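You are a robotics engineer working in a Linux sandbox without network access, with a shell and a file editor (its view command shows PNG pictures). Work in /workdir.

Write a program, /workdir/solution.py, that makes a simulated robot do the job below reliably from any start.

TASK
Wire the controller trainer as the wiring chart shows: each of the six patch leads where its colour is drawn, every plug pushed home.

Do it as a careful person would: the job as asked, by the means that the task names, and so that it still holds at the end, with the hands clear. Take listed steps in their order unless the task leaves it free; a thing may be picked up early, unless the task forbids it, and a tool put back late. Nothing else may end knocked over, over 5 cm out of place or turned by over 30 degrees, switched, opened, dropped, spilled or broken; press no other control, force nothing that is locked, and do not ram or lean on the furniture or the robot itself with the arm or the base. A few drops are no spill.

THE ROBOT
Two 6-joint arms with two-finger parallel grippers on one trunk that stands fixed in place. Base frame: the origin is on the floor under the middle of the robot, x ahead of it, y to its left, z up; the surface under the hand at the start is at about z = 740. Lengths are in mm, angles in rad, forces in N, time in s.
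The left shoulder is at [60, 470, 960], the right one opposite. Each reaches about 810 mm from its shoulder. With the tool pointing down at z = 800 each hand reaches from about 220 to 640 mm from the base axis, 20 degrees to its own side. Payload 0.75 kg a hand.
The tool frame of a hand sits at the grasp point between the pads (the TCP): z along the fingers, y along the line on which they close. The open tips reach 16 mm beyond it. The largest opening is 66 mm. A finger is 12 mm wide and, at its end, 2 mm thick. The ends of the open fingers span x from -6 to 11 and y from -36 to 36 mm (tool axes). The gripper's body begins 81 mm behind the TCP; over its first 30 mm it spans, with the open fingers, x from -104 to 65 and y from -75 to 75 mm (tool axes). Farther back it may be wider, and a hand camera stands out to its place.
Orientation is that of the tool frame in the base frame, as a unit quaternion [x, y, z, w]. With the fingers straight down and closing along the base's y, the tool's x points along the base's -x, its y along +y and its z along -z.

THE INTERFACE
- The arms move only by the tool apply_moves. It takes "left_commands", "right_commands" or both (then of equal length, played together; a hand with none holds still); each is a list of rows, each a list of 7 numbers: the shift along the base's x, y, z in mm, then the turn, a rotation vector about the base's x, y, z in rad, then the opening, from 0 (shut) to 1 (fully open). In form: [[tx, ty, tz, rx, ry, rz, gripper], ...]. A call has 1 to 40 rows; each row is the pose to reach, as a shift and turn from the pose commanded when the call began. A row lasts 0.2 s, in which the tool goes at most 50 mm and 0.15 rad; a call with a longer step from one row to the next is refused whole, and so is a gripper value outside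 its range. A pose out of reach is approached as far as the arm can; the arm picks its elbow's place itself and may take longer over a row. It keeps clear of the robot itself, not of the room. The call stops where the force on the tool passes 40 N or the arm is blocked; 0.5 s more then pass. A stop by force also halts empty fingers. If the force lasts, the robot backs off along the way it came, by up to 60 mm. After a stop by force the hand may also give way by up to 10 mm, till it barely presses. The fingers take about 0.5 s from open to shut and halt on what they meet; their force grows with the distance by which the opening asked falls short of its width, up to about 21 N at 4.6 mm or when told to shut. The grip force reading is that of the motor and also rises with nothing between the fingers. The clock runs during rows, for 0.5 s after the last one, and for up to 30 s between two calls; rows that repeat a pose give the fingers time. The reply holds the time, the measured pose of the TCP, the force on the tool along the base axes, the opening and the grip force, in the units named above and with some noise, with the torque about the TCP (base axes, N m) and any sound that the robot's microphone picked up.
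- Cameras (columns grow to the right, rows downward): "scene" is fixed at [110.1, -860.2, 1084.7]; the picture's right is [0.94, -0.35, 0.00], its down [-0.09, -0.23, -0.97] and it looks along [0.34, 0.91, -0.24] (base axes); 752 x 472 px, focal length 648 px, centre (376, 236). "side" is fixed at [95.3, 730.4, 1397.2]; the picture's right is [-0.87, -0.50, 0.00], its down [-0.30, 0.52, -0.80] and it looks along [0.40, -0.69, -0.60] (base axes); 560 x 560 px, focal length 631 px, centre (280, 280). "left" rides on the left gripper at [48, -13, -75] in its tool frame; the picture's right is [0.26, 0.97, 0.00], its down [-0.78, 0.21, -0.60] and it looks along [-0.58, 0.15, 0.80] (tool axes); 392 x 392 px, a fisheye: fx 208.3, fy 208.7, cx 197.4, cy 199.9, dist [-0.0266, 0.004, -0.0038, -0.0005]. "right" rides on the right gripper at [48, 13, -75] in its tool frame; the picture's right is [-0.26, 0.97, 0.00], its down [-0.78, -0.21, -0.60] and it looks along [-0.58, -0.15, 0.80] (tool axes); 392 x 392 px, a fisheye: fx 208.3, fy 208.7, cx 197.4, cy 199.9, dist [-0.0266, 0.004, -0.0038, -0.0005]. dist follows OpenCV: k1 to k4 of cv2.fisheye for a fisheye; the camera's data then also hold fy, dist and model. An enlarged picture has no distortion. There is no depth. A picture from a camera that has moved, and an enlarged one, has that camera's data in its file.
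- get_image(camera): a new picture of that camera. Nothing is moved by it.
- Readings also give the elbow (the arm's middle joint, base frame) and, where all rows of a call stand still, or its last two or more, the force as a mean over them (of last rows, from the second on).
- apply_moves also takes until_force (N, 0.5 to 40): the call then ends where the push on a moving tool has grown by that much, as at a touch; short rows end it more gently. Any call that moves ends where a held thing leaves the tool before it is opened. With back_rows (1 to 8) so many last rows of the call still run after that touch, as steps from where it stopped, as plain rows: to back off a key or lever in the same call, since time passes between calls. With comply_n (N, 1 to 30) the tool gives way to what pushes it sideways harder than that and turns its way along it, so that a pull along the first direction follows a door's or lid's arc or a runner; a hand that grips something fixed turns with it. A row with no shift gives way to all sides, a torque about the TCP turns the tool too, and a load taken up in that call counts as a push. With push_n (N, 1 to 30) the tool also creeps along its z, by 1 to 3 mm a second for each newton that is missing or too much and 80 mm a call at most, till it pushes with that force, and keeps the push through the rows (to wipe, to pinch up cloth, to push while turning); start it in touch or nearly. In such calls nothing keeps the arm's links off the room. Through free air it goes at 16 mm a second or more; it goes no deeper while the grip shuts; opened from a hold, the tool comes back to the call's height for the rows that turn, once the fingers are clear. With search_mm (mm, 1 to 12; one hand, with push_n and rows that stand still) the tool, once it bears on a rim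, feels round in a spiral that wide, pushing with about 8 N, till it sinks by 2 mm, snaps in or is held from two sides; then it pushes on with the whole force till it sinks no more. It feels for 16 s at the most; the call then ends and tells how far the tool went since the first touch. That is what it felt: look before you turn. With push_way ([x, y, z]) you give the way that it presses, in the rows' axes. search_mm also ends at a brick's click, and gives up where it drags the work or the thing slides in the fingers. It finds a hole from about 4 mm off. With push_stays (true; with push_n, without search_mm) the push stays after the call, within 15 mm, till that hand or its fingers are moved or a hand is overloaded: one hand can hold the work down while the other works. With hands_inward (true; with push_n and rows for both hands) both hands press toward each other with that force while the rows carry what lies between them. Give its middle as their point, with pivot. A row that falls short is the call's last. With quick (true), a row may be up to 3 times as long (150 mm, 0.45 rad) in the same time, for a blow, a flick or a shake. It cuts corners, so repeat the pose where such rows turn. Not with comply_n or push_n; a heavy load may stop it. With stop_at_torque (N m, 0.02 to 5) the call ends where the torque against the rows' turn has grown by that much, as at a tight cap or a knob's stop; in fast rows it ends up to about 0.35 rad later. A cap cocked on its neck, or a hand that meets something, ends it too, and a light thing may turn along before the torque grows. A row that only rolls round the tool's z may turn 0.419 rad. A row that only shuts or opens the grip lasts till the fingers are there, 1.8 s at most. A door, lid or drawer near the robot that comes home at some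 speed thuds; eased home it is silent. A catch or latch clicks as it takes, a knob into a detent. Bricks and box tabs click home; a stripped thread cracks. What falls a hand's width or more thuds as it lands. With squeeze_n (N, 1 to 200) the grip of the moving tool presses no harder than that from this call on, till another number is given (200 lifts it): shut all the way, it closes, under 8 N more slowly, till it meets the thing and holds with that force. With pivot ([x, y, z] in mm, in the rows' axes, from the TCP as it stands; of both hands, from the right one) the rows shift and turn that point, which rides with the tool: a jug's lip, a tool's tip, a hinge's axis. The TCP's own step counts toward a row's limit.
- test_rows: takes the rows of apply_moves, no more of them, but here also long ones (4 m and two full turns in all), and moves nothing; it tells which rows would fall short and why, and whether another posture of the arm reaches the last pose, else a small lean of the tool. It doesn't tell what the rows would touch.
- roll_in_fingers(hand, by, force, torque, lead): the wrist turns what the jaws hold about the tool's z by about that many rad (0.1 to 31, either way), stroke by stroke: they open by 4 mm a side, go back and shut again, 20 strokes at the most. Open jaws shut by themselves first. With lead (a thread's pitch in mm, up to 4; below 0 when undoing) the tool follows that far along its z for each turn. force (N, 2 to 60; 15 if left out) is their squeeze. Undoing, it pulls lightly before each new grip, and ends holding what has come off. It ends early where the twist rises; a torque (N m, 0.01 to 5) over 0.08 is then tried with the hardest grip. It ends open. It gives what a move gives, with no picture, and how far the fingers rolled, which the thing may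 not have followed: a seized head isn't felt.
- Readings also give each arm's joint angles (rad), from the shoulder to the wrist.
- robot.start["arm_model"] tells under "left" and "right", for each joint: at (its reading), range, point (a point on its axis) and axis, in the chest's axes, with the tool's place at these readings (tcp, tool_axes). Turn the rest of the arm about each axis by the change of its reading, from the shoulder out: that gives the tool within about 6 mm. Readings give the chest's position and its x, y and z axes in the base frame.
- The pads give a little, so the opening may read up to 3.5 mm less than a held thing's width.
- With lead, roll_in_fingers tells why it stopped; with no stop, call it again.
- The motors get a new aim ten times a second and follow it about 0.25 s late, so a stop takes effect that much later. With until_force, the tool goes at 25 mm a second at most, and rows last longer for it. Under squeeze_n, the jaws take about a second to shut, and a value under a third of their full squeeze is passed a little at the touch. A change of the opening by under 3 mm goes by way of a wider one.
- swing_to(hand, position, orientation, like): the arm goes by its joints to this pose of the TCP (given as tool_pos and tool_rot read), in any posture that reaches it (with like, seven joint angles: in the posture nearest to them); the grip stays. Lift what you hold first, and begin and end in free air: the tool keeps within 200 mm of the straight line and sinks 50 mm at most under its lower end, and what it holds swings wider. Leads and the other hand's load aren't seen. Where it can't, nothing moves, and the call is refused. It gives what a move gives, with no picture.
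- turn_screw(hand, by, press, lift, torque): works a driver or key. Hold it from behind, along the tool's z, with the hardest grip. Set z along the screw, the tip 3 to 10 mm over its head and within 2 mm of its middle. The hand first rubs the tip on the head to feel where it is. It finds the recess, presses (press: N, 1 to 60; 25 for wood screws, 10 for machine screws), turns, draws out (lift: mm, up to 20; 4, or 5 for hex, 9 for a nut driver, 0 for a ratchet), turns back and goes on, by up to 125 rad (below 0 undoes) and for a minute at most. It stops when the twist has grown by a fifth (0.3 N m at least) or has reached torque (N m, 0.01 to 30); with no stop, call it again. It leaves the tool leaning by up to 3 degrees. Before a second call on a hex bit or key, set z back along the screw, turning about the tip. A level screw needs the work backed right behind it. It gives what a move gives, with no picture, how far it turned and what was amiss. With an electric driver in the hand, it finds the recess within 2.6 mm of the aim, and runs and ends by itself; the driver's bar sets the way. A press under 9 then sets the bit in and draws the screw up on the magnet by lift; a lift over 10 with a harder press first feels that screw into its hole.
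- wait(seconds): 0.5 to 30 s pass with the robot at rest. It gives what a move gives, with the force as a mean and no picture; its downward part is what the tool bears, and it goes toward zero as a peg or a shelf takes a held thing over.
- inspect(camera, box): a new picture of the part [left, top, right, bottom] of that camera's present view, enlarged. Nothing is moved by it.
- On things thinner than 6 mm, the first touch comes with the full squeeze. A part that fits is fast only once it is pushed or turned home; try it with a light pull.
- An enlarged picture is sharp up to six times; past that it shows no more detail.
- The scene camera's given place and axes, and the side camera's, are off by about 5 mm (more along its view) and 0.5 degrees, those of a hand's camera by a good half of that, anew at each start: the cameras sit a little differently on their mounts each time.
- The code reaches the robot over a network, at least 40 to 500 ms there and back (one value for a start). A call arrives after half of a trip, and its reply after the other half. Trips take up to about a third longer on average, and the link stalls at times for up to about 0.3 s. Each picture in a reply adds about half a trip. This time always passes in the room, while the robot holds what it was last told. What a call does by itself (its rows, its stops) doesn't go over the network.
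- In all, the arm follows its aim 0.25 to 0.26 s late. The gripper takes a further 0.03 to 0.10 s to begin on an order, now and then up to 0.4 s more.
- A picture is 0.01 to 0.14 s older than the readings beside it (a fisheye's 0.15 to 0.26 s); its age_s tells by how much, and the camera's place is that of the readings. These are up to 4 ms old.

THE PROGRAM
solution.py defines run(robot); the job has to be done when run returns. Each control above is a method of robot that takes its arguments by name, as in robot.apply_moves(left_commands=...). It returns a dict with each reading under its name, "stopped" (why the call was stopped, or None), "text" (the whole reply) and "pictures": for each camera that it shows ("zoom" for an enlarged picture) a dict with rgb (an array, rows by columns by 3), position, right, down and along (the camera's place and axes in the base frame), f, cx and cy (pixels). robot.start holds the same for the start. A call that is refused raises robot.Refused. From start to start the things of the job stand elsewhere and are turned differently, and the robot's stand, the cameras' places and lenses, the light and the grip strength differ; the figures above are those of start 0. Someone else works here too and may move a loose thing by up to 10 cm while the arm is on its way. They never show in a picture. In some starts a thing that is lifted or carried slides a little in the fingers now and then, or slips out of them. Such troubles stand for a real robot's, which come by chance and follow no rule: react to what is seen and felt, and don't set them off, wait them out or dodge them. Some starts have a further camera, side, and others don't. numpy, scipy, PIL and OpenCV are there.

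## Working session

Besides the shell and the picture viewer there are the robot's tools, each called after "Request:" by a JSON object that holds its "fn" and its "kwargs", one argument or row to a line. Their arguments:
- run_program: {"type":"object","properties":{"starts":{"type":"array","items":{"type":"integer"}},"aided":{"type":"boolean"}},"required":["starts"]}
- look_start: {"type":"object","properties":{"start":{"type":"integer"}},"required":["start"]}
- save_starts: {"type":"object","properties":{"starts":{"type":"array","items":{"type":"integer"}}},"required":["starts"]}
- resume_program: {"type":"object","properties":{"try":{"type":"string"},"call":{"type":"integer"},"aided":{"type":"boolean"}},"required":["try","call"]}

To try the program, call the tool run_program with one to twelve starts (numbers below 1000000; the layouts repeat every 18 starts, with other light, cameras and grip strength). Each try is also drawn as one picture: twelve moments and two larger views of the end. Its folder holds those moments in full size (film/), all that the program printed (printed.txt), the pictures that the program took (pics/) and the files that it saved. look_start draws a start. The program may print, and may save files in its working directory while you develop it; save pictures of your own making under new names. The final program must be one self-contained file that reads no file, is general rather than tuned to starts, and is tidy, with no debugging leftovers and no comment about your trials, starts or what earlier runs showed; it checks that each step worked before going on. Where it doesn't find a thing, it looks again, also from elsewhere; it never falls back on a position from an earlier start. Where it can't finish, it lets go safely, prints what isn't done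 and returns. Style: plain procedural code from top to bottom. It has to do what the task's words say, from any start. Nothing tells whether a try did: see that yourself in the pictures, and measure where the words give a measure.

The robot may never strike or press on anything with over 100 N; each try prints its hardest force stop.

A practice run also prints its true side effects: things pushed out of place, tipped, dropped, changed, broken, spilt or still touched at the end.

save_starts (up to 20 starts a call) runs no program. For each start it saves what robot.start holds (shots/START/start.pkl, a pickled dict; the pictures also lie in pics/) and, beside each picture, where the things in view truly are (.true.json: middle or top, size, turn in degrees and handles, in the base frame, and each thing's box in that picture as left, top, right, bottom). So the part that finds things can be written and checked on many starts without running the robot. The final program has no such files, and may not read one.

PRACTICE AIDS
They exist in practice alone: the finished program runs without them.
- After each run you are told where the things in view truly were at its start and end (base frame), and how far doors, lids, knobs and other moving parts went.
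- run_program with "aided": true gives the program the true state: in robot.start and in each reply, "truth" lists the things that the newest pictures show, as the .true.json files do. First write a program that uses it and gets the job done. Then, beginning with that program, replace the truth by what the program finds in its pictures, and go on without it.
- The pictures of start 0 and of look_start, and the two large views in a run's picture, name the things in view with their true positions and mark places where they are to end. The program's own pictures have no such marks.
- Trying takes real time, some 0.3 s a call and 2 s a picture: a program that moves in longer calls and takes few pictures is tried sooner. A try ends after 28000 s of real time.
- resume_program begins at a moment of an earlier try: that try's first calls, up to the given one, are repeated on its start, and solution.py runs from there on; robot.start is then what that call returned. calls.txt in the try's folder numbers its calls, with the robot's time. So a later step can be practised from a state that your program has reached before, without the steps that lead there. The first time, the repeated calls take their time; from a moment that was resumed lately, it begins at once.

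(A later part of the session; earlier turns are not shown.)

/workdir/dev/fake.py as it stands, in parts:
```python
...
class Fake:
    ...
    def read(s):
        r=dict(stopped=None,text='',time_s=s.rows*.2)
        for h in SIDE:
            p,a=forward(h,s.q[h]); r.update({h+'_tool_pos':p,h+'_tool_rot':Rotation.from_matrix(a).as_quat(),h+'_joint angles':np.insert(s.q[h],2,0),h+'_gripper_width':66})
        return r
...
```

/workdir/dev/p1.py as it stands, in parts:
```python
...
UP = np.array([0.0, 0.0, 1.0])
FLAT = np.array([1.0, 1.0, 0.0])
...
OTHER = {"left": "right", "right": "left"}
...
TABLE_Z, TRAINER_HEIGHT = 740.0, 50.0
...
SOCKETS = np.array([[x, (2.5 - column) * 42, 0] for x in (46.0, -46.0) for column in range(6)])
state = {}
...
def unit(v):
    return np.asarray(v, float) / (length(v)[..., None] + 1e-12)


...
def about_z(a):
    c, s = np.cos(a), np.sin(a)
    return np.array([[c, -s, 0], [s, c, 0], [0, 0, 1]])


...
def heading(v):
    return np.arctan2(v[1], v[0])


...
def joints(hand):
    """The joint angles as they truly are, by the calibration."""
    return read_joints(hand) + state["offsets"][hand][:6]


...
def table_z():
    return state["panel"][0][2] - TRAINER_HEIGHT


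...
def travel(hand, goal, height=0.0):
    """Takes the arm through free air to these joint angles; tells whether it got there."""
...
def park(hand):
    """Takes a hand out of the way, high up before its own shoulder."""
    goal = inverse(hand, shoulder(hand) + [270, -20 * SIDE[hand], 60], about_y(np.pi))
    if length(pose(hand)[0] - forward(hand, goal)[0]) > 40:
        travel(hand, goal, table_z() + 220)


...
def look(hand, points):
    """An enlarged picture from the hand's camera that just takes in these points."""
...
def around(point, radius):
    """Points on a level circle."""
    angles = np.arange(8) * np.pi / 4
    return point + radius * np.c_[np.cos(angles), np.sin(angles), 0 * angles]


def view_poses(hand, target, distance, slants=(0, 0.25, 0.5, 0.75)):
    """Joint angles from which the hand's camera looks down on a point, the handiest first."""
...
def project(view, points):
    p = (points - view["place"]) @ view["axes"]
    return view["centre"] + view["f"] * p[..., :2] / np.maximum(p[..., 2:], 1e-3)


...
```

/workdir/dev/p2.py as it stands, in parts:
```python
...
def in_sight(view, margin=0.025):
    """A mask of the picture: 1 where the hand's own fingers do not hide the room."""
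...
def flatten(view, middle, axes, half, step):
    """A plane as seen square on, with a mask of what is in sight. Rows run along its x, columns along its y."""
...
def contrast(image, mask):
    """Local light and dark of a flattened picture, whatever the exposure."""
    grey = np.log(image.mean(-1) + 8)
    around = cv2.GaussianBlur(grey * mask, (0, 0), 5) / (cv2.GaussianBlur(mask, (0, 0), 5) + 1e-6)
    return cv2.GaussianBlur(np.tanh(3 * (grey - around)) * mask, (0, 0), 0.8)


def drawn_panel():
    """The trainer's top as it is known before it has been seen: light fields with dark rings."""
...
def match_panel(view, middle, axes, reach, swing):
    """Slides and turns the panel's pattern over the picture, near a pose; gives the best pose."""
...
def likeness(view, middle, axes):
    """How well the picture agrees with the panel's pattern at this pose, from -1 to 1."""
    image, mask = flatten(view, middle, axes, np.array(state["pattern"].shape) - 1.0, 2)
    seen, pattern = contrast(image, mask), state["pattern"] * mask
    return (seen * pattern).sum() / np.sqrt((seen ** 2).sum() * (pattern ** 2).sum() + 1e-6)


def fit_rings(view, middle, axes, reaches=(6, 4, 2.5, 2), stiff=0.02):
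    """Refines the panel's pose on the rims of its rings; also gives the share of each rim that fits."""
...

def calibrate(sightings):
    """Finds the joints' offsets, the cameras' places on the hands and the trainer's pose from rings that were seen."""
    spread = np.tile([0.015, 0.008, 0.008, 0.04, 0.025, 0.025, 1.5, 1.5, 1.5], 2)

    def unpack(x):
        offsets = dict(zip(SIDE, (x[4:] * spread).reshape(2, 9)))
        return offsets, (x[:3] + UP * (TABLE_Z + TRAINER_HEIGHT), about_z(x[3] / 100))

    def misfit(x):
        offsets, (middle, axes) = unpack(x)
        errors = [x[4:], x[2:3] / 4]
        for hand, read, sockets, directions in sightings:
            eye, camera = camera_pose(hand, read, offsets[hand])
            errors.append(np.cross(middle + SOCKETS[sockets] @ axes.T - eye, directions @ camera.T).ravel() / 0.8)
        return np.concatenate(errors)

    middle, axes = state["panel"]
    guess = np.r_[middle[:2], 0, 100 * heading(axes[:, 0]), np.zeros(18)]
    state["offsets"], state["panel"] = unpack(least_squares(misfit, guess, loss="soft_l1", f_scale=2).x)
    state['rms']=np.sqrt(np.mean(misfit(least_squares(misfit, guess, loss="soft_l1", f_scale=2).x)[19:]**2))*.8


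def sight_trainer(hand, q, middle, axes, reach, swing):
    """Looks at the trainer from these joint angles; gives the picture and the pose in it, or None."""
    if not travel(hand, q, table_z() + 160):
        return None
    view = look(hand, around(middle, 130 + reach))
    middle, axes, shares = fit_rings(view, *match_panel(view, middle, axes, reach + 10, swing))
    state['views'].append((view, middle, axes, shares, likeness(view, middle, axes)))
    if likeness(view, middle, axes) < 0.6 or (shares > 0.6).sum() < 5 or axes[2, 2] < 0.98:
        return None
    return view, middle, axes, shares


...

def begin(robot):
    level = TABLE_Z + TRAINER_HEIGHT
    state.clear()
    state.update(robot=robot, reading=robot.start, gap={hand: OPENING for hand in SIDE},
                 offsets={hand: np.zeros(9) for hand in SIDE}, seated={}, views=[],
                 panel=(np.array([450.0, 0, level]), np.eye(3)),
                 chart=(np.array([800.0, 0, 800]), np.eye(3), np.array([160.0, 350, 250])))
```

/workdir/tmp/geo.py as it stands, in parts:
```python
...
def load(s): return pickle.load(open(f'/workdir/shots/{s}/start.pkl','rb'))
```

Request:
{"fn": "run_program", "kwargs": {
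  "starts": [0,1,2,4,5,7,8,9,11,12,14,15],
  "aided": true
}}

```text
start 0: the program ran to its end; ended at 170 s after 59 calls; force stops 0; side effects: none; picture: runs/012_start0/film.png
truly, at the start (base frame, mm): red patch lead middle [368.0, -323.0, 742.0]; red plug middle [447.0, -251.0, 746.0], turned -59.0 degrees; red plug middle [483.0, -278.0, 746.0], turned -62.0 degrees; blue patch lead middle [468.0, 337.0, 742.0]; blue plug middle [566.0, 371.0, 746.0], turned -84.0 degrees; blue plug middle [595.0, 330.0, 746.0], turned -84.0 degrees; black patch lead middle [422.0, -152.0, 742.0]; black plug middle [524.0, -172.0, 746.0], turned -116.0 degrees; black plug middle [527.0, -221.0, 746.0], turned -116.0 degrees; yellow patch lead middle [334.0, 186.0, 742.0]; yellow plug middle [427.0, 232.0, 746.0], turned -76.0 degrees; yellow plug middle [460.0, 196.0, 746.0], turned -76.0 degrees; green patch lead middle [411.0, 262.0, 742.0]; green plug middle [510.0, 279.0, 746.0], turned -86.0 degrees; green plug middle [537.0, 237.0, 746.0], turned -86.0 degrees; white patch lead middle [400.0, -366.0, 757.0]
truly, at the end (base frame, mm): red patch lead middle [368.0, -323.0, 742.0]; red plug middle [447.0, -251.0, 746.0], turned -59.0 degrees; red plug middle [483.0, -278.0, 746.0], turned -62.0 degrees; blue patch lead middle [468.0, 337.0, 742.0]; blue plug middle [566.0, 371.0, 746.0], turned -84.0 degrees; blue plug middle [595.0, 330.0, 746.0], turned -84.0 degrees; black patch lead middle [422.0, -152.0, 742.0]; black plug middle [524.0, -172.0, 746.0], turned -116.0 degrees; black plug middle [527.0, -221.0, 746.0], turned -116.0 degrees; yellow patch lead middle [334.0, 186.0, 742.0]; yellow plug middle [427.0, 232.0, 746.0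], turned -76.0 degrees; yellow plug middle [460.0, 196.0, 746.0], turned -76.0 degrees; green patch lead middle [411.0, 262.0, 742.0]; green plug middle [510.0, 279.0, 746.0], turned -86.0 degrees; green plug middle [537.0, 237.0, 746.0], turned -86.0 degrees; white patch lead middle [400.0, -366.0, 757.0]
True [479.23  15.63 790.1 ] 0.28499041549660536 106.5 92.78166222572327 None
r0.79/11 r0.83/12 r0.81/10 r0.80/9 r0.80/11 r0.82/10 r0.77/10 l0.83/12 l0.83/10 l0.81/10 l0.83/10 l0.83/12 l0.84/10
{'left': array([-2.3 ,  0.2 , -0.55,  4.99, -0.76, -2.02,  1.34, -1.8 , -0.21]), 'right': array([-1.32, -0.32,  0.56,  2.96, -2.36,  2.78,  2.9 , -0.37, -2.33])}
None

start 1: the program ran to its end; ended at 153 s after 57 calls; force stops 0; side effects: none; picture: runs/012_start1/film.png
truly, at the start (base frame, mm): red patch lead middle [303.0, -269.0, 743.0]; red plug middle [400.0, -234.0, 746.0], turned -82.0 degrees; red plug middle [429.0, -273.0, 746.0], turned -85.0 degrees; blue patch lead middle [437.0, 350.0, 742.0]; blue plug middle [526.0, 373.0, 746.0], turned -67.0 degrees; blue plug middle [565.0, 343.0, 746.0], turned -67.0 degrees; black patch lead middle [379.0, -157.0, 742.0]; black plug middle [482.0, -168.0, 746.0], turned -109.0 degrees; black plug middle [491.0, -216.0, 746.0], turned -109.0 degrees; yellow patch lead middle [271.0, 228.0, 742.0]; yellow plug middle [375.0, 236.0, 746.0], turned -98.0 degrees; yellow plug middle [392.0, 190.0, 746.0], turned -98.0 degrees; green patch lead middle [307.0, 327.0, 742.0]; green plug middle [411.0, 332.0, 746.0], turned -100.0 degrees; green plug middle [427.0, 286.0, 746.0], turned -100.0 degrees; white patch lead middle [352.0, -321.0, 743.0]
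truly, at the end (base frame, mm): red patch lead middle [303.0, -269.0, 743.0]; red plug middle [400.0, -234.0, 746.0], turned -82.0 degrees; red plug middle [429.0, -273.0, 746.0], turned -85.0 degrees; blue patch lead middle [437.0, 350.0, 742.0]; blue plug middle [526.0, 373.0, 746.0], turned -67.0 degrees; blue plug middle [565.0, 343.0, 746.0], turned -67.0 degrees; black patch lead middle [379.0, -157.0, 742.0]; black plug middle [482.0, -168.0, 746.0], turned -109.0 degrees; black plug middle [491.0, -216.0, 746.0], turned -109.0 degrees; yellow patch lead middle [271.0, 228.0, 742.0]; yellow plug middle [375.0, 236.0, 746.0], turned -98.0 degrees; yellow plug middle [392.0, 190.0, 746.0], turned -98.0 degrees; green patch lead middle [307.0, 327.0, 742.0]; green plug middle [411.0, 332.0, 746.0], turned -100.0 degrees; green plug middle [427.0, 286.0, 746.0], turned -100.0 degrees; white patch lead middle [352.0, -321.0, 743.0]
True [412.8   18.37 787.03] 0.28600552711782756 100.1 87.63982892036438 None
r0.83/12 r0.84/12 r0.80/9 r0.84/12 r0.85/10 r0.79/10 r0.84/12 l0.82/12 l0.81/9 l0.81/10 l0.84/12 l0.84/12 l0.82/11
{'left': array([-2.92,  0.1 ,  0.83,  6.71, -1.2 , -2.85,  1.77,  0.53,  0.21]), 'right': array([-1.47,  0.46, -0.46,  4.12, -0.88, -0.98,  1.69,  0.03,  4.51])}
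None

start 2: the program ran to its end; ended at 161 s after 57 calls; force stops 0; side effects: none; picture: runs/012_start2/film.png
truly, at the start (base frame, mm): red patch lead middle [294.0, -388.0, 742.0]; red plug middle [363.0, -311.0, 746.0], turned -54.0 degrees; red plug middle [407.0, -332.0, 746.0], turned -54.0 degrees; blue patch lead middle [490.0, 286.0, 742.0]; blue plug middle [566.0, 285.0, 746.0], turned -58.0 degrees; blue plug middle [609.0, 261.0, 746.0], turned -58.0 degrees; black patch lead middle [415.0, -220.0, 742.0]; black plug middle [518.0, -214.0, 746.0], turned -99.0 degrees; black plug middle [535.0, -260.0, 746.0], turned -99.0 degrees; yellow patch lead middle [296.0, 166.0, 742.0]; yellow plug middle [392.0, 204.0, 746.0], turned -81.0 degrees; yellow plug middle [423.0, 165.0, 746.0], turned -81.0 degrees; green patch lead middle [389.0, 233.0, 742.0]; green plug middle [485.0, 267.0, 746.0], turned -80.0 degrees; green plug middle [517.0, 229.0, 746.0], turned -80.0 degrees; white patch lead middle [386.0, -370.0, 747.0]
truly, at the end (base frame, mm): red patch lead middle [294.0, -388.0, 742.0]; red plug middle [363.0, -311.0, 746.0], turned -54.0 degrees; red plug middle [407.0, -332.0, 746.0], turned -54.0 degrees; blue patch lead middle [490.0, 286.0, 742.0]; blue plug middle [566.0, 285.0, 746.0], turned -58.0 degrees; blue plug middle [609.0, 261.0, 746.0], turned -58.0 degrees; black patch lead middle [415.0, -220.0, 742.0]; black plug middle [518.0, -214.0, 746.0], turned -99.0 degrees; black plug middle [535.0, -260.0, 746.0], turned -99.0 degrees; yellow patch lead middle [296.0, 166.0, 742.0]; yellow plug middle [392.0, 204.0, 746.0], turned -81.0 degrees; yellow plug middle [423.0, 165.0, 746.0], turned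 -81.0 degrees; green patch lead middle [389.0, 233.0, 742.0]; green plug middle [485.0, 267.0, 746.0], turned -80.0 degrees; green plug middle [517.0, 229.0, 746.0], turned -80.0 degrees; white patch lead middle [386.0, -370.0, 747.0]
True [475.47 -20.95 790.9 ] 0.15058045797373198 101.3 83.77625584602356 None
r0.81/12 r0.81/12 r0.80/8 r0.81/10 r0.81/11 r0.82/12 r0.82/10 l0.82/11 l0.82/9 l0.83/10 l0.85/12 l0.85/11 l0.81/10
{'left': array([-0.14,  0.59, -0.83,  0.57,  0.04,  3.87, -0.36, -2.02,  1.72]), 'right': array([ 1.31,  0.06, -0.18, -3.19, -0.84, -1.09, -0.87, -0.83,  0.67])}
None

start 4: the program ran to its end; ended at 164 s after 56 calls; force stops 0; side effects: none; picture: runs/012_start4/film.png
truly, at the start (base frame, mm): red patch lead middle [256.0, -202.0, 742.0]; red plug middle [359.0, -193.0, 746.0], turned -98.0 degrees; red plug middle [377.0, -239.0, 746.0], turned -98.0 degrees; blue patch lead middle [428.0, 387.0, 742.0]; blue plug middle [528.0, 365.0, 746.0], turned -112.0 degrees; blue plug middle [534.0, 316.0, 746.0], turned -112.0 degrees; black patch lead middle [264.0, -129.0, 742.0]; black plug middle [366.0, -110.0, 746.0], turned -92.0 degrees; black plug middle [388.0, -154.0, 746.0], turned -92.0 degrees; yellow patch lead middle [337.0, 273.0, 742.0]; yellow plug middle [436.0, 301.0, 746.0], turned -87.0 degrees; yellow plug middle [463.0, 259.0, 746.0], turned -87.0 degrees; green patch lead middle [265.0, 384.0, 742.0]; green plug middle [368.0, 383.0, 746.0], turned -103.0 degrees; green plug middle [382.0, 336.0, 746.0], turned -103.0 degrees; white patch lead middle [286.0, -358.0, 742.0]
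truly, at the end (base frame, mm): red patch lead middle [256.0, -202.0, 742.0]; red plug middle [359.0, -193.0, 746.0], turned -98.0 degrees; red plug middle [377.0, -239.0, 746.0], turned -98.0 degrees; blue patch lead middle [428.0, 387.0, 742.0]; blue plug middle [528.0, 365.0, 746.0], turned -112.0 degrees; blue plug middle [534.0, 316.0, 746.0], turned -112.0 degrees; black patch lead middle [264.0, -129.0, 742.0]; black plug middle [366.0, -110.0, 746.0], turned -92.0 degrees; black plug middle [388.0, -154.0, 746.0], turned -92.0 degrees; yellow patch lead middle [337.0, 273.0, 742.0]; yellow plug middle [436.0, 301.0, 746.0], turned -87.0 degrees; yellow plug middle [463.0, 259.0, 746.0], turned -87.0 degrees; green patch lead middle [265.0, 384.0, 742.0]; green plug middle [368.0, 383.0, 746.0], turned -103.0 degrees; green plug middle [382.0, 336.0, 746.0], turned -103.0 degrees; white patch lead middle [286.0, -358.0, 742.0]
True [391.7   76.47 791.2 ] 0.20521293375400784 106.0 89.50826573371887 None
r0.83/12 r0.82/11 r0.80/9 r0.84/12 r0.84/11 r0.80/11 r0.79/11 l0.81/11 l0.79/10 l0.80/10 l0.79/10 l0.81/12 l0.79/10
{'left': array([ 0.39, -0.54, -0.01,  0.81, -0.31,  0.5 ,  4.16, -0.82, -2.61]), 'right': array([ 1.56,  0.65, -0.28, -5.24,  0.46,  1.87, -0.61,  0.45,  1.71])}
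None

start 5: the program ran to its end; ended at 163 s after 57 calls; force stops 0; side effects: none; picture: runs/012_start5/film.png
truly, at the start (base frame, mm): red patch lead middle [389.0, -412.0, 742.0]; red plug middle [489.0, -384.0, 746.0], turned -87.0 degrees; red plug middle [515.0, -426.0, 746.0], turned -87.0 degrees; blue patch lead middle [445.0, 175.0, 742.0]; blue plug middle [521.0, 245.0, 746.0], turned -60.0 degrees; blue plug middle [564.0, 220.0, 746.0], turned -60.0 degrees; black patch lead middle [449.0, -356.0, 742.0]; black plug middle [547.0, -324.0, 746.0], turned -84.0 degrees; black plug middle [576.0, -364.0, 746.0], turned -84.0 degrees; yellow patch lead middle [353.0, 28.0, 743.0]; yellow plug middle [437.0, 90.0, 746.0], turned -66.0 degrees; yellow plug middle [476.0, 60.0, 746.0], turned -67.0 degrees; green patch lead middle [392.0, 67.0, 742.0]; green plug middle [456.0, 140.0, 746.0], turned -58.0 degrees; green plug middle [511.0, 124.0, 746.0], turned -56.0 degrees; white patch lead middle [454.0, -598.0, 742.0]
truly, at the end (base frame, mm): red patch lead middle [389.0, -412.0, 742.0]; red plug middle [489.0, -384.0, 746.0], turned -87.0 degrees; red plug middle [515.0, -426.0, 746.0], turned -87.0 degrees; blue patch lead middle [445.0, 175.0, 742.0]; blue plug middle [521.0, 245.0, 746.0], turned -60.0 degrees; blue plug middle [564.0, 220.0, 746.0], turned -60.0 degrees; black patch lead middle [449.0, -356.0, 742.0]; black plug middle [547.0, -324.0, 746.0], turned -84.0 degrees; black plug middle [576.0, -364.0, 746.0], turned -84.0 degrees; yellow patch lead middle [353.0, 28.0, 743.0]; yellow plug middle [437.0, 90.0, 746.0], turned -66.0 degrees; yellow plug middle [476.0, 60.0, 746.0], turned -67.0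 degrees; green patch lead middle [392.0, 67.0, 742.0]; green plug middle [456.0, 140.0, 746.0], turned -58.0 degrees; green plug middle [511.0, 124.0, 746.0], turned -56.0 degrees; white patch lead middle [454.0, -598.0, 742.0]
True [ 472.49 -133.39  791.02] 0.21805854779177447 105.8 90.95901226997375 None
r0.78/7 r0.81/11 r0.79/9 r0.80/10 r0.81/11 r0.80/12 r0.84/11 l0.80/12 l0.79/9 l0.80/10 l0.78/10 l0.80/12 l0.74/8
{'left': array([ 2.22,  1.16, -1.39, -3.21, -3.13,  2.93, -1.98,  1.61,  3.25]), 'right': array([-1.53, -0.07, -0.1 ,  2.39,  1.38,  7.14,  2.68, -0.39,  1.39])}
None

start 7: the program ran to its end; ended at 174 s after 57 calls; force stops 0; side effects: none; picture: runs/012_start7/film.png
truly, at the start (base frame, mm): red patch lead middle [274.0, -164.0, 742.0]; red plug middle [376.0, -181.0, 746.0], turned -113.0 degrees; red plug middle [381.0, -230.0, 746.0], turned -113.0 degrees; blue patch lead middle [396.0, 451.0, 742.0]; blue plug middle [498.0, 480.0, 746.0], turned -86.0 degrees; blue plug middle [519.0, 441.0, 746.0], turned -85.0 degrees; black patch lead middle [462.0, -150.0, 742.0]; black plug middle [555.0, -105.0, 746.0], turned -77.0 degrees; black plug middle [588.0, -141.0, 746.0], turned -77.0 degrees; yellow patch lead middle [362.0, 255.0, 742.0]; yellow plug middle [461.0, 284.0, 746.0], turned -87.0 degrees; yellow plug middle [488.0, 242.0, 746.0], turned -87.0 degrees; green patch lead middle [450.0, 379.0, 743.0]; green plug middle [546.0, 344.0, 746.0], turned -122.0 degrees; green plug middle [544.0, 294.0, 746.0], turned -123.0 degrees; white patch lead middle [431.0, -280.0, 742.0]
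truly, at the end (base frame, mm): red patch lead middle [274.0, -164.0, 742.0]; red plug middle [376.0, -181.0, 746.0], turned -113.0 degrees; red plug middle [381.0, -230.0, 746.0], turned -113.0 degrees; blue patch lead middle [396.0, 451.0, 742.0]; blue plug middle [498.0, 480.0, 746.0], turned -86.0 degrees; blue plug middle [519.0, 441.0, 746.0], turned -85.0 degrees; black patch lead middle [462.0, -150.0, 742.0]; black plug middle [555.0, -105.0, 746.0], turned -77.0 degrees; black plug middle [588.0, -141.0, 746.0], turned -77.0 degrees; yellow patch lead middle [362.0, 255.0, 742.0]; yellow plug middle [461.0, 284.0, 746.0], turned -87.0 degrees; yellow plug middle [488.0, 242.0, 746.0], turned -87.0 degrees; green patch lead middle [450.0, 379.0, 743.0]; green plug middle [546.0, 344.0, 746.0], turned -122.0 degrees; green plug middle [544.0, 294.0, 746.0], turned -123.0 degrees; white patch lead middle [431.0, -280.0, 742.0]
True [470.34  67.45 789.88] 0.2221686645509774 109.7 92.0264024734497 ['joint path']
r0.80/12 r0.83/12 r0.77/10 r0.82/11 r0.81/12 r0.83/12 r0.79/10 l0.83/12 l0.80/8 l0.83/12 l0.84/11 l0.83/12 l0.85/11
{'left': array([-0.72,  0.2 , -0.33,  3.38, -3.18,  3.08, -2.78,  0.98,  6.98]), 'right': array([ 0.62,  0.86, -0.3 , -3.48, -2.28, -7.14, -5.22,  0.92,  1.08])}
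['joint path']

start 8: the program ran to its end; ended at 155 s after 58 calls; force stops 0; side effects: none; picture: runs/012_start8/film.png
truly, at the start (base frame, mm): red patch lead middle [442.0, -403.0, 744.0]; red plug middle [522.0, -338.0, 746.0], turned -62.0 degrees; red plug middle [564.0, -368.0, 746.0], turned -66.0 degrees; blue patch lead middle [348.0, 333.0, 742.0]; blue plug middle [451.0, 346.0, 746.0], turned -95.0 degrees; blue plug middle [471.0, 301.0, 746.0], turned -95.0 degrees; black patch lead middle [286.0, -350.0, 742.0]; black plug middle [360.0, -278.0, 746.0], turned -58.0 degrees; black plug middle [403.0, -302.0, 746.0], turned -58.0 degrees; yellow patch lead middle [341.0, 118.0, 742.0]; yellow plug middle [442.0, 142.0, 746.0], turned -89.0 degrees; yellow plug middle [466.0, 99.0, 746.0], turned -89.0 degrees; green patch lead middle [456.0, 192.0, 742.0]; green plug middle [549.0, 238.0, 746.0], turned -76.0 degrees; green plug middle [582.0, 202.0, 746.0], turned -76.0 degrees; white patch lead middle [464.0, -409.0, 743.0]
truly, at the end (base frame, mm): red patch lead middle [442.0, -403.0, 744.0]; red plug middle [522.0, -338.0, 746.0], turned -62.0 degrees; red plug middle [564.0, -368.0, 746.0], turned -66.0 degrees; blue patch lead middle [348.0, 333.0, 742.0]; blue plug middle [451.0, 346.0, 746.0], turned -95.0 degrees; blue plug middle [471.0, 301.0, 746.0], turned -95.0 degrees; black patch lead middle [286.0, -350.0, 742.0]; black plug middle [360.0, -278.0, 746.0], turned -58.0 degrees; black plug middle [403.0, -302.0, 746.0], turned -58.0 degrees; yellow patch lead middle [341.0, 118.0, 742.0]; yellow plug middle [442.0, 142.0, 746.0], turned -89.0 degrees; yellow plug middle [466.0, 99.0, 746.0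], turned -89.0 degrees; green patch lead middle [456.0, 192.0, 742.0]; green plug middle [549.0, 238.0, 746.0], turned -76.0 degrees; green plug middle [582.0, 202.0, 746.0], turned -76.0 degrees; white patch lead middle [464.0, -409.0, 743.0]
True [455.61 -40.55 792.7 ] 3.71578836064848 99.2 82.83468341827393 None
r0.81/12 r0.83/12 r0.82/11 r0.80/9 r0.79/10 r0.82/12 r0.81/10 l0.68/9 l0.72/8 l0.71/9 l0.84/12 l0.65/10 l0.79/11
{'left': array([ 1.82,  0.31,  0.82, -1.74, -0.11, -1.21,  8.88,  1.04, -0.76]), 'right': array([ 3.75, -0.65,  0.21,  4.05, -4.99,  7.29, -0.82,  0.17, -0.34])}
None

start 9: the program ran to its end; ended at 156 s after 57 calls; force stops 0; side effects: none; picture: runs/012_start9/film.png
truly, at the start (base frame, mm): red patch lead middle [278.0, -294.0, 742.0]; red plug middle [365.0, -238.0, 746.0], turned -70.0 degrees; red plug middle [402.0, -270.0, 746.0], turned -70.0 degrees; blue patch lead middle [458.0, 318.0, 742.0]; blue plug middle [539.0, 345.0, 746.0], turned -55.0 degrees; blue plug middle [583.0, 323.0, 746.0], turned -55.0 degrees; black patch lead middle [343.0, -207.0, 742.0]; black plug middle [440.0, -171.0, 746.0], turned -82.0 degrees; black plug middle [470.0, -211.0, 746.0], turned -82.0 degrees; yellow patch lead middle [398.0, 218.0, 742.0]; yellow plug middle [500.0, 232.0, 746.0], turned -95.0 degrees; yellow plug middle [521.0, 187.0, 746.0], turned -95.0 degrees; green patch lead middle [305.0, 236.0, 743.0]; green plug middle [386.0, 299.0, 746.0], turned -64.0 degrees; green plug middle [426.0, 273.0, 746.0], turned -67.0 degrees; white patch lead middle [374.0, -422.0, 742.0]
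truly, at the end (base frame, mm): red patch lead middle [278.0, -294.0, 742.0]; red plug middle [365.0, -238.0, 746.0], turned -70.0 degrees; red plug middle [402.0, -270.0, 746.0], turned -70.0 degrees; blue patch lead middle [458.0, 318.0, 742.0]; blue plug middle [539.0, 345.0, 746.0], turned -55.0 degrees; blue plug middle [583.0, 323.0, 746.0], turned -55.0 degrees; black patch lead middle [343.0, -207.0, 742.0]; black plug middle [440.0, -171.0, 746.0], turned -82.0 degrees; black plug middle [470.0, -211.0, 746.0], turned -82.0 degrees; yellow patch lead middle [398.0, 218.0, 742.0]; yellow plug middle [500.0, 232.0, 746.0], turned -95.0 degrees; yellow plug middle [521.0, 187.0, 746.0], turned -95.0 degrees; green patch lead middle [305.0, 236.0, 743.0]; green plug middle [386.0, 299.0, 746.0], turned -64.0 degrees; green plug middle [426.0, 273.0, 746.0], turned -67.0 degrees; white patch lead middle [374.0, -422.0, 742.0]
True [372.04  -5.01 788.07] 0.37804803638861545 103.3 85.55811858177185 None
r0.83/12 r0.81/12 r0.74/8 r0.00/0 r0.00/0 r0.00/0 r0.00/0 l0.83/12 l0.79/9 l0.83/12 l0.83/10 l0.82/12 l0.80/12
{'left': array([ 2.96, -0.03,  0.49,  6.81,  0.63, -2.48,  1.9 ,  1.67,  2.52]), 'right': array([  3.52,  -0.31,  -2.72,  -3.26,   3.85,   0.23, -30.42,  -5.79,  -0.61])}
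None

start 11: the program ran to its end; ended at 160 s after 59 calls; force stops 0; side effects: none; picture: runs/012_start11/film.png
truly, at the start (base frame, mm): red patch lead middle [523.0, -421.0, 742.0]; red plug middle [596.0, -352.0, 746.0], turned -54.0 degrees; red plug middle [641.0, -373.0, 746.0], turned -54.0 degrees; blue patch lead middle [413.0, 345.0, 743.0]; blue plug middle [517.0, 349.0, 746.0], turned -101.0 degrees; blue plug middle [533.0, 302.0, 746.0], turned -101.0 degrees; black patch lead middle [319.0, -280.0, 742.0]; black plug middle [421.0, -261.0, 746.0], turned -93.0 degrees; black plug middle [443.0, -306.0, 746.0], turned -93.0 degrees; yellow patch lead middle [319.0, 86.0, 742.0]; yellow plug middle [410.0, 136.0, 746.0], turned -74.0 degrees; yellow plug middle [445.0, 101.0, 746.0], turned -74.0 degrees; green patch lead middle [491.0, 288.0, 742.0]; green plug middle [586.0, 247.0, 746.0], turned -126.0 degrees; green plug middle [580.0, 198.0, 746.0], turned -126.0 degrees; white patch lead middle [485.0, -508.0, 742.0]
truly, at the end (base frame, mm): red patch lead middle [523.0, -421.0, 742.0]; red plug middle [596.0, -352.0, 746.0], turned -54.0 degrees; red plug middle [641.0, -373.0, 746.0], turned -54.0 degrees; blue patch lead middle [413.0, 345.0, 743.0]; blue plug middle [517.0, 349.0, 746.0], turned -101.0 degrees; blue plug middle [533.0, 302.0, 746.0], turned -101.0 degrees; black patch lead middle [319.0, -280.0, 742.0]; black plug middle [421.0, -261.0, 746.0], turned -93.0 degrees; black plug middle [443.0, -306.0, 746.0], turned -93.0 degrees; yellow patch lead middle [319.0, 86.0, 742.0]; yellow plug middle [410.0, 136.0, 746.0], turned -74.0 degrees; yellow plug middle [445.0, 101.0, 746.0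], turned -74.0 degrees; green patch lead middle [491.0, 288.0, 742.0]; green plug middle [586.0, 247.0, 746.0], turned -126.0 degrees; green plug middle [580.0, 198.0, 746.0], turned -126.0 degrees; white patch lead middle [485.0, -508.0, 742.0]
True [501.94 -93.56 790.37] 0.2222732276618217 95.8 84.03945899009705 None
r0.82/12 r0.82/12 r0.80/9 r0.82/10 r0.79/12 r0.83/12 r0.76/10 l0.80/12 l0.81/11 l0.81/10 l0.82/12 l0.82/12 l0.81/9
{'left': array([-1.39,  0.05,  0.23,  1.22,  0.65,  1.24, -0.49, -0.37,  0.27]), 'right': array([-0.79, -0.79,  0.77,  3.91, -3.1 , -5.21,  2.66,  0.92,  1.22])}
None

start 12: the program ran to its end; ended at 190 s after 60 calls; force stops 0; side effects: none; picture: runs/012_start12/film.png
truly, at the start (base frame, mm): red patch lead middle [436.0, -433.0, 742.0]; red plug middle [537.0, -408.0, 746.0], turned -89.0 degrees; red plug middle [562.0, -451.0, 746.0], turned -89.0 degrees; blue patch lead middle [418.0, 176.0, 742.0]; blue plug middle [512.0, 218.0, 746.0], turned -79.0 degrees; blue plug middle [544.0, 181.0, 746.0], turned -79.0 degrees; black patch lead middle [357.0, -384.0, 742.0]; black plug middle [448.0, -334.0, 746.0], turned -74.0 degrees; black plug middle [483.0, -369.0, 746.0], turned -74.0 degrees; yellow patch lead middle [334.0, -8.0, 743.0]; yellow plug middle [408.0, 65.0, 746.0], turned -59.0 degrees; yellow plug middle [451.0, 40.0, 746.0], turned -61.0 degrees; green patch lead middle [442.0, 36.0, 742.0]; green plug middle [531.0, 88.0, 746.0], turned -73.0 degrees; green plug middle [567.0, 54.0, 746.0], turned -73.0 degrees; white patch lead middle [455.0, -573.0, 742.0]
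truly, at the end (base frame, mm): red patch lead middle [436.0, -433.0, 742.0]; red plug middle [537.0, -408.0, 746.0], turned -89.0 degrees; red plug middle [562.0, -451.0, 746.0], turned -89.0 degrees; blue patch lead middle [418.0, 176.0, 742.0]; blue plug middle [512.0, 218.0, 746.0], turned -79.0 degrees; blue plug middle [544.0, 181.0, 746.0], turned -79.0 degrees; black patch lead middle [357.0, -384.0, 742.0]; black plug middle [448.0, -334.0, 746.0], turned -74.0 degrees; black plug middle [483.0, -369.0, 746.0], turned -74.0 degrees; yellow patch lead middle [334.0, -8.0, 743.0]; yellow plug middle [408.0, 65.0, 746.0], turned -59.0 degrees; yellow plug middle [451.0, 40.0, 746.0], turned -61.0 degrees; green patch lead middle [442.0, 36.0, 742.0]; green plug middle [531.0, 88.0, 746.0], turned -73.0 degrees; green plug middle [567.0, 54.0, 746.0], turned -73.0 degrees; white patch lead middle [455.0, -573.0, 742.0]
True [ 486.78 -137.97  791.3 ] 0.22108488528682746 123.3 104.42297267913818 ['joint path', 'joint path']
r0.83/11 r0.82/12 r0.80/9 r0.81/9 r0.78/11 r0.82/11 r0.84/10 l0.82/12 l0.81/10 l0.84/12 l0.82/10 l0.82/11 l0.82/11
{'left': array([-0.41,  0.19, -0.69,  3.14, -0.5 ,  4.75, -2.57,  2.07,  0.34]), 'right': array([-0.37,  0.11, -0.61,  0.23,  1.86, -0.9 , -2.97, -1.76,  0.58])}
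['joint path', 'joint path']

start 14: the program ran to its end; ended at 157 s after 57 calls; force stops 0; side effects: none; picture: runs/012_start14/film.png
truly, at the start (base frame, mm): red patch lead middle [491.0, -372.0, 744.0]; red plug middle [565.0, -301.0, 746.0], turned -61.0 degrees; red plug middle [607.0, -327.0, 746.0], turned -61.0 degrees; blue patch lead middle [278.0, 325.0, 742.0]; blue plug middle [378.0, 352.0, 746.0], turned -88.0 degrees; blue plug middle [404.0, 309.0, 746.0], turned -88.0 degrees; black patch lead middle [364.0, -353.0, 742.0]; black plug middle [457.0, -308.0, 746.0], turned -77.0 degrees; black plug middle [490.0, -344.0, 746.0], turned -77.0 degrees; yellow patch lead middle [415.0, 82.0, 742.0]; yellow plug middle [509.0, 125.0, 746.0], turned -78.0 degrees; yellow plug middle [541.0, 88.0, 746.0], turned -78.0 degrees; green patch lead middle [454.0, 166.0, 742.0]; green plug middle [526.0, 241.0, 746.0], turned -57.0 degrees; green plug middle [570.0, 218.0, 746.0], turned -57.0 degrees; white patch lead middle [267.0, -480.0, 742.0]
truly, at the end (base frame, mm): red patch lead middle [491.0, -372.0, 744.0]; red plug middle [565.0, -301.0, 746.0], turned -61.0 degrees; red plug middle [607.0, -327.0, 746.0], turned -61.0 degrees; blue patch lead middle [278.0, 325.0, 742.0]; blue plug middle [378.0, 352.0, 746.0], turned -88.0 degrees; blue plug middle [404.0, 309.0, 746.0], turned -88.0 degrees; black patch lead middle [364.0, -353.0, 742.0]; black plug middle [457.0, -308.0, 746.0], turned -77.0 degrees; black plug middle [490.0, -344.0, 746.0], turned -77.0 degrees; yellow patch lead middle [415.0, 82.0, 742.0]; yellow plug middle [509.0, 125.0, 746.0], turned -78.0 degrees; yellow plug middle [541.0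, 88.0, 746.0], turned -78.0 degrees; green patch lead middle [454.0, 166.0, 742.0]; green plug middle [526.0, 241.0, 746.0], turned -57.0 degrees; green plug middle [570.0, 218.0, 746.0], turned -57.0 degrees; white patch lead middle [267.0, -480.0, 742.0]
True [437.05 -90.77 790.31] 0.28668862859498795 103.4 89.53899621963501 None
r0.83/12 r0.86/12 r0.80/9 r0.83/9 r0.80/12 r0.85/12 r0.83/10 l0.81/12 l0.81/9 l0.84/12 l0.83/10 l0.79/10 l0.81/11
{'left': array([-0.56, -0.3 ,  0.13,  2.78,  2.  ,  0.03,  1.6 , -0.58,  1.44]), 'right': array([ 0.83,  0.74, -0.71, -2.24,  2.83, -0.07,  0.97, -2.28,  2.5 ])}
None

start 15: the program ran to its end; ended at 161 s after 57 calls; force stops 0; side effects: none; picture: runs/012_start15/film.png
truly, at the start (base frame, mm): red patch lead middle [362.0, -273.0, 742.0]; red plug middle [463.0, -248.0, 746.0], turned -89.0 degrees; red plug middle [488.0, -291.0, 746.0], turned -89.0 degrees; blue patch lead middle [487.0, 447.0, 742.0]; blue plug middle [588.0, 425.0, 746.0], turned -115.0 degrees; blue plug middle [592.0, 375.0, 746.0], turned -115.0 degrees; black patch lead middle [381.0, -150.0, 742.0]; black plug middle [484.0, -160.0, 746.0], turned -108.0 degrees; black plug middle [493.0, -208.0, 746.0], turned -108.0 degrees; yellow patch lead middle [461.0, 196.0, 742.0]; yellow plug middle [565.0, 201.0, 746.0], turned -100.0 degrees; yellow plug middle [581.0, 154.0, 746.0], turned -100.0 degrees; green patch lead middle [292.0, 219.0, 742.0]; green plug middle [360.0, 297.0, 746.0], turned -54.0 degrees; green plug middle [405.0, 276.0, 746.0], turned -54.0 degrees; white patch lead middle [393.0, -400.0, 742.0]
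truly, at the end (base frame, mm): red patch lead middle [362.0, -273.0, 742.0]; red plug middle [463.0, -248.0, 746.0], turned -89.0 degrees; red plug middle [488.0, -291.0, 746.0], turned -89.0 degrees; blue patch lead middle [487.0, 447.0, 742.0]; blue plug middle [588.0, 425.0, 746.0], turned -115.0 degrees; blue plug middle [592.0, 375.0, 746.0], turned -115.0 degrees; black patch lead middle [381.0, -150.0, 742.0]; black plug middle [484.0, -160.0, 746.0], turned -108.0 degrees; black plug middle [493.0, -208.0, 746.0], turned -108.0 degrees; yellow patch lead middle [461.0, 196.0, 742.0]; yellow plug middle [565.0, 201.0, 746.0], turned -100.0 degrees; yellow plug middle [581.0, 154.0, 746.0], turned -100.0 degrees; green patch lead middle [292.0, 219.0, 742.0]; green plug middle [360.0, 297.0, 746.0], turned -54.0 degrees; green plug middle [405.0, 276.0, 746.0], turned -54.0 degrees; white patch lead middle [393.0, -400.0, 742.0]
True [410.25  18.71 791.46] 0.20758598772711273 105.1 90.78400087356567 None
r0.83/12 r0.82/12 r0.79/8 r0.84/12 r0.86/11 r0.81/11 r0.85/12 l0.84/12 l0.82/9 l0.82/10 l0.82/12 l0.82/11 l0.86/12
{'left': array([-0.53, -0.16, -0.23,  4.58, -0.01,  2.88,  4.89, -1.82,  2.19]), 'right': array([ 0.65,  1.28, -0.9 , -5.11,  3.79,  2.74,  0.45,  0.25,  1.23])}
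None
```

```bash
cd /workdir/dev; cat > v1.py <<'E'
from p2 import *
import pickle
np.set_printoptions(precision=2,suppress=True,linewidth=170)
ims=[]
for s,idx in ((8,(7,8,9,11)),(9,(1,2,3,4))):
    views,st=pickle.load(open(f'/workdir/runs/012_start{s}/views.pkl','rb')); state.update(st); state['pattern']=drawn_panel()
    for i in idx:
        v,m,a,sh,l=st['views'][i]
        im=v['rgb'][...,::-1].copy(); im[in_sight(v)<.5]//=2
        for p in project(v,m+SOCKETS@a.T): cv2.circle(im,tuple(np.clip(p,-999,999).astype(int)),3,(0,0,255),-1)
        ims.append(im); print(s,i,m,l,[round(likeness(v,m+k*42*a[:,1],a),2) for k in (-1,0,1)])
cv2.imwrite('/workdir/tmp/a.png',np.vstack([np.hstack(ims[:4]),np.hstack(ims[4:])]))
E
python v1.py
```

```text
8 7 [461.08 -32.32 800.82] 0.6799691 [np.float32(0.75), np.float32(0.62), np.float32(0.54)]
8 8 [444.9  -36.99 783.18] 0.7215695 [np.float32(0.68), np.float32(0.63), np.float32(0.66)]
8 9 [449.64 -41.02 786.58] 0.7064466 [np.float32(0.76), np.float32(0.6), np.float32(0.52)]
8 11 [482.63 -40.97 801.17] 0.651733 [np.float32(0.8), np.float32(0.66), np.float32(0.6)]
9 1 [392.52  19.7  789.59] 0.8146159 [np.float32(0.0), np.float32(0.0), np.float32(0.0)]
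9 2 [398.89 -18.63 794.18] 0.7400908 [np.float32(0.0), np.float32(0.0), np.float32(0.0)]
9 3 [351.43 -55.36 786.5 ] 0.0 [np.float32(0.0), np.float32(0.0), np.float32(0.0)]
9 4 [351.43 -55.36 786.5 ] 0.0 [np.float32(0.0), np.float32(0.0), np.float32(0.0)]
```

View /workdir/tmp/a.png

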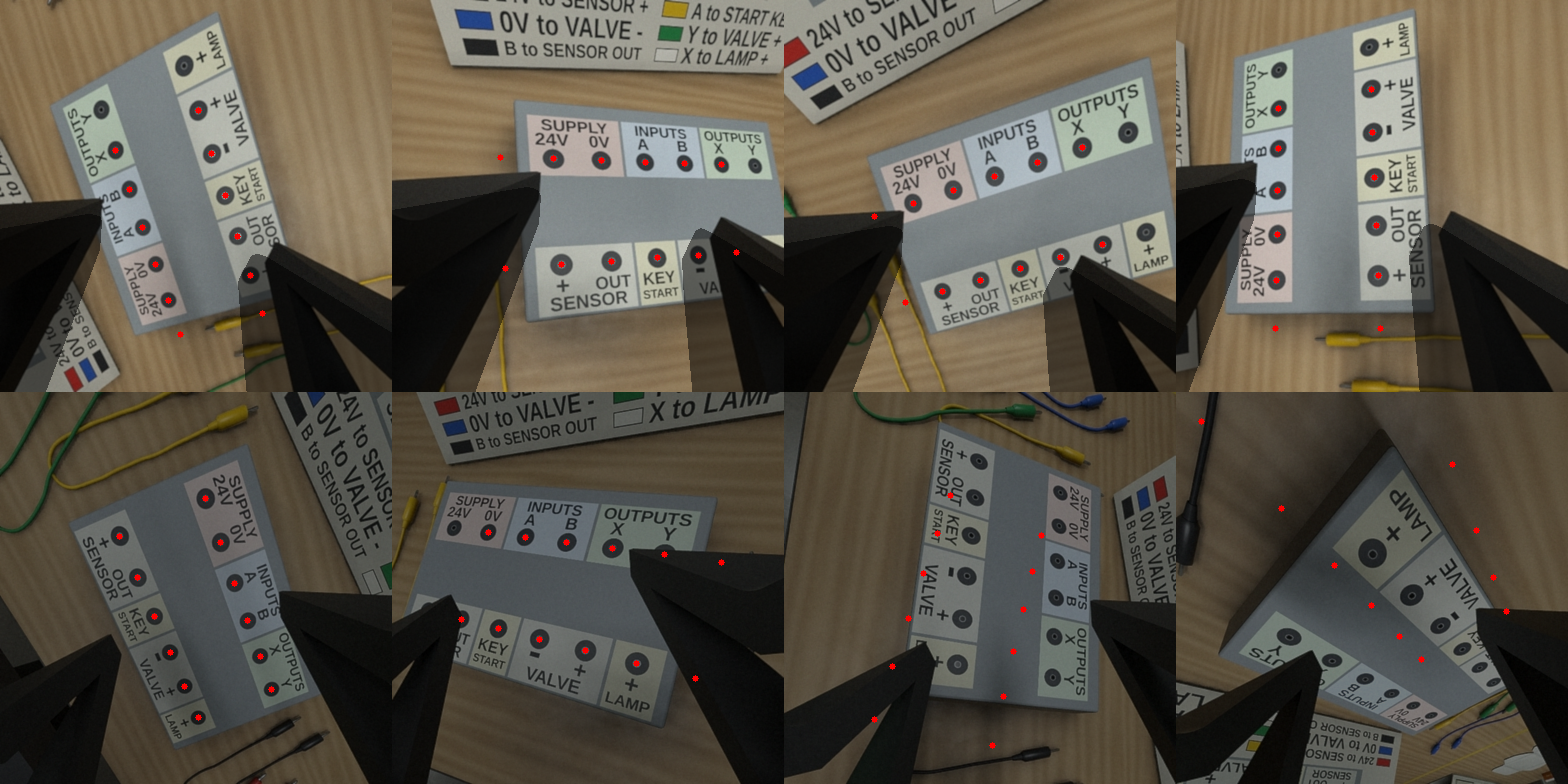

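```bash
cd /workdir/dev; python - <<'E'
s=open('p2.py').read()
a=s.index('def calibrate')
s=s[:a]+'''def locate_panel(view, middle, axes, reach, swing):
    """The panel's pose in a picture, with the share of each ring's rim that fits and its likeness."""
    middle, axes, _ = fit_rings(view, *match_panel(view, middle, axes, reach, swing), reaches=(6, 4))
    options = []
    for columns in (0, -1, 1, -2, 2):
        found = fit_rings(view, middle + 42 * columns * axes[:, 1], axes, reaches=(3, 2))
        options.append((*found, likeness(view, *found[:2])))
    return max(options, key=lambda option: option[3] + 0.05 * option[2].sum())


'''+s[a:]
a=s.index('def sight_trainer'); b=s.index('def begin')
s=s[:a]+'''def sight_trainer(hand, q, middle, axes, reach, swing, rings):
    """Looks at the trainer from these joint angles; gives the picture and what it shows, if so many rings are in it."""
    if not travel(hand, q, table_z() + 160):
        return None
    view = look(hand, around(middle, 130 + reach))
    middle, axes, shares, alike = locate_panel(view, middle, axes, reach + 10, swing)
    state['views'].append((view, middle, axes, shares, alike))
    sockets = np.flatnonzero(shares > 0.6)
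    return (view, middle, axes, sockets) if alike > 0.7 and len(sockets) >= rings and axes[2, 2] > 0.98 else None


def find_trainer():
    """Finds the trainer, learns its look and calibrates both arms on it; tells whether that worked."""
    state["pattern"] = drawn_panel()
    level = TABLE_Z + TRAINER_HEIGHT
    places = [("right", 440, -20), ("right", 440, -170), ("left", 440, 110), ("left", 420, 270), ("right", 420, -330)]
    while places:
        hand, x, y = places.pop(0)
        park(OTHER[hand])
        target = np.array([x, y, level])
        options = view_poses(hand, target, 370)
        found = options and sight_trainer(hand, options[0], target, np.eye(3), 170, 0.52, 6)
        for q in (view_poses(hand, found[1], 320)[:5] if found else []):
            if len(found[3]) < 12:
                found = sight_trainer(hand, q, found[1], found[2], 60, 0.08, 12) or found
        if found and len(found[3]) == 12:
            break
    else:
        return False
    state["panel"] = found[1] * FLAT + level * UP, about_z(heading(found[2][:, 0]))
    sightings, flats = [], []
    for hand in (hand, OTHER[hand]):
        park(OTHER[hand])
        visited = [joints(hand)]
        for distance, slant in ((300, 0.25), (250, 0.5), (260, 0), (230, 0.75), (280, 0.25), (240, 0.5), (0, 0)):
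            if found:
                view, middle, axes, sockets = found
                directions = unit(middle + SOCKETS[sockets] @ axes.T - view["place"]) @ view["axes"]
                sightings.append((view["hand"], view["read"], sockets, directions))
                calibrate(sightings)
                flats.append(flatten(view, middle, axes, np.array(state["pattern"].shape) - 1.0, 2))
                state["pattern"] = sum(contrast(*flat) for flat in flats) / np.maximum(sum(m for _, m in flats), 1)
            options = distance and view_poses(hand, state["panel"][0], distance, (slant, slant + 0.25))
            found = None
            if options:
                visited.append(max(options, key=lambda q: min(np.abs(q - v).sum() for v in visited)))
                found = sight_trainer(hand, visited[-1], *state["panel"], 45, 0.08, 6)
        if sum(sighting[0] == hand for sighting in sightings) < 3:
            return False
    state['sightings']=sightings
    return True


'''+s[b:]
open('p2.py','w').write(s)
E
cat > v2.py <<'E'
from p2 import *
import pickle,glob
np.set_printoptions(precision=2,suppress=True,linewidth=170)
ims=[]
for s in (0,1,2,4,5,7,11,12,14,15):
    views,st=pickle.load(open(f'/workdir/runs/012_start{s}/views.pkl','rb')); state.update(st)
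    m,a=state['panel']; acc=0; w=0
    for v in views:
        if v['axes'][2,2]>-0.6 and 0: continue
        im,mask=flatten(v,np.array([450,m[1],746]),np.eye(3),(270,640),1.65)
        X,Y=np.meshgrid(np.arange(im.shape[0])*1.65+180,np.arange(im.shape[1])*1.65-640+m[1],indexing='ij')
        k=mask*np.exp(-np.hypot(X-v['place'][0],Y-v['place'][1])/12); acc=acc+im*k[...,None]; w=w+k
    im=(acc/(w[...,None]+1e-60))[::-1,::-1,::-1].astype(np.uint8).copy(); cv2.putText(im,str(s),(5,20),0,.7,(0,0,255),2); ims.append(im)
cv2.imwrite('/workdir/tmp/a.png',np.vstack([np.hstack(ims[i:i+2]) for i in range(0,10,2)]))
E
python v2.py
```

```text
(no output)
```

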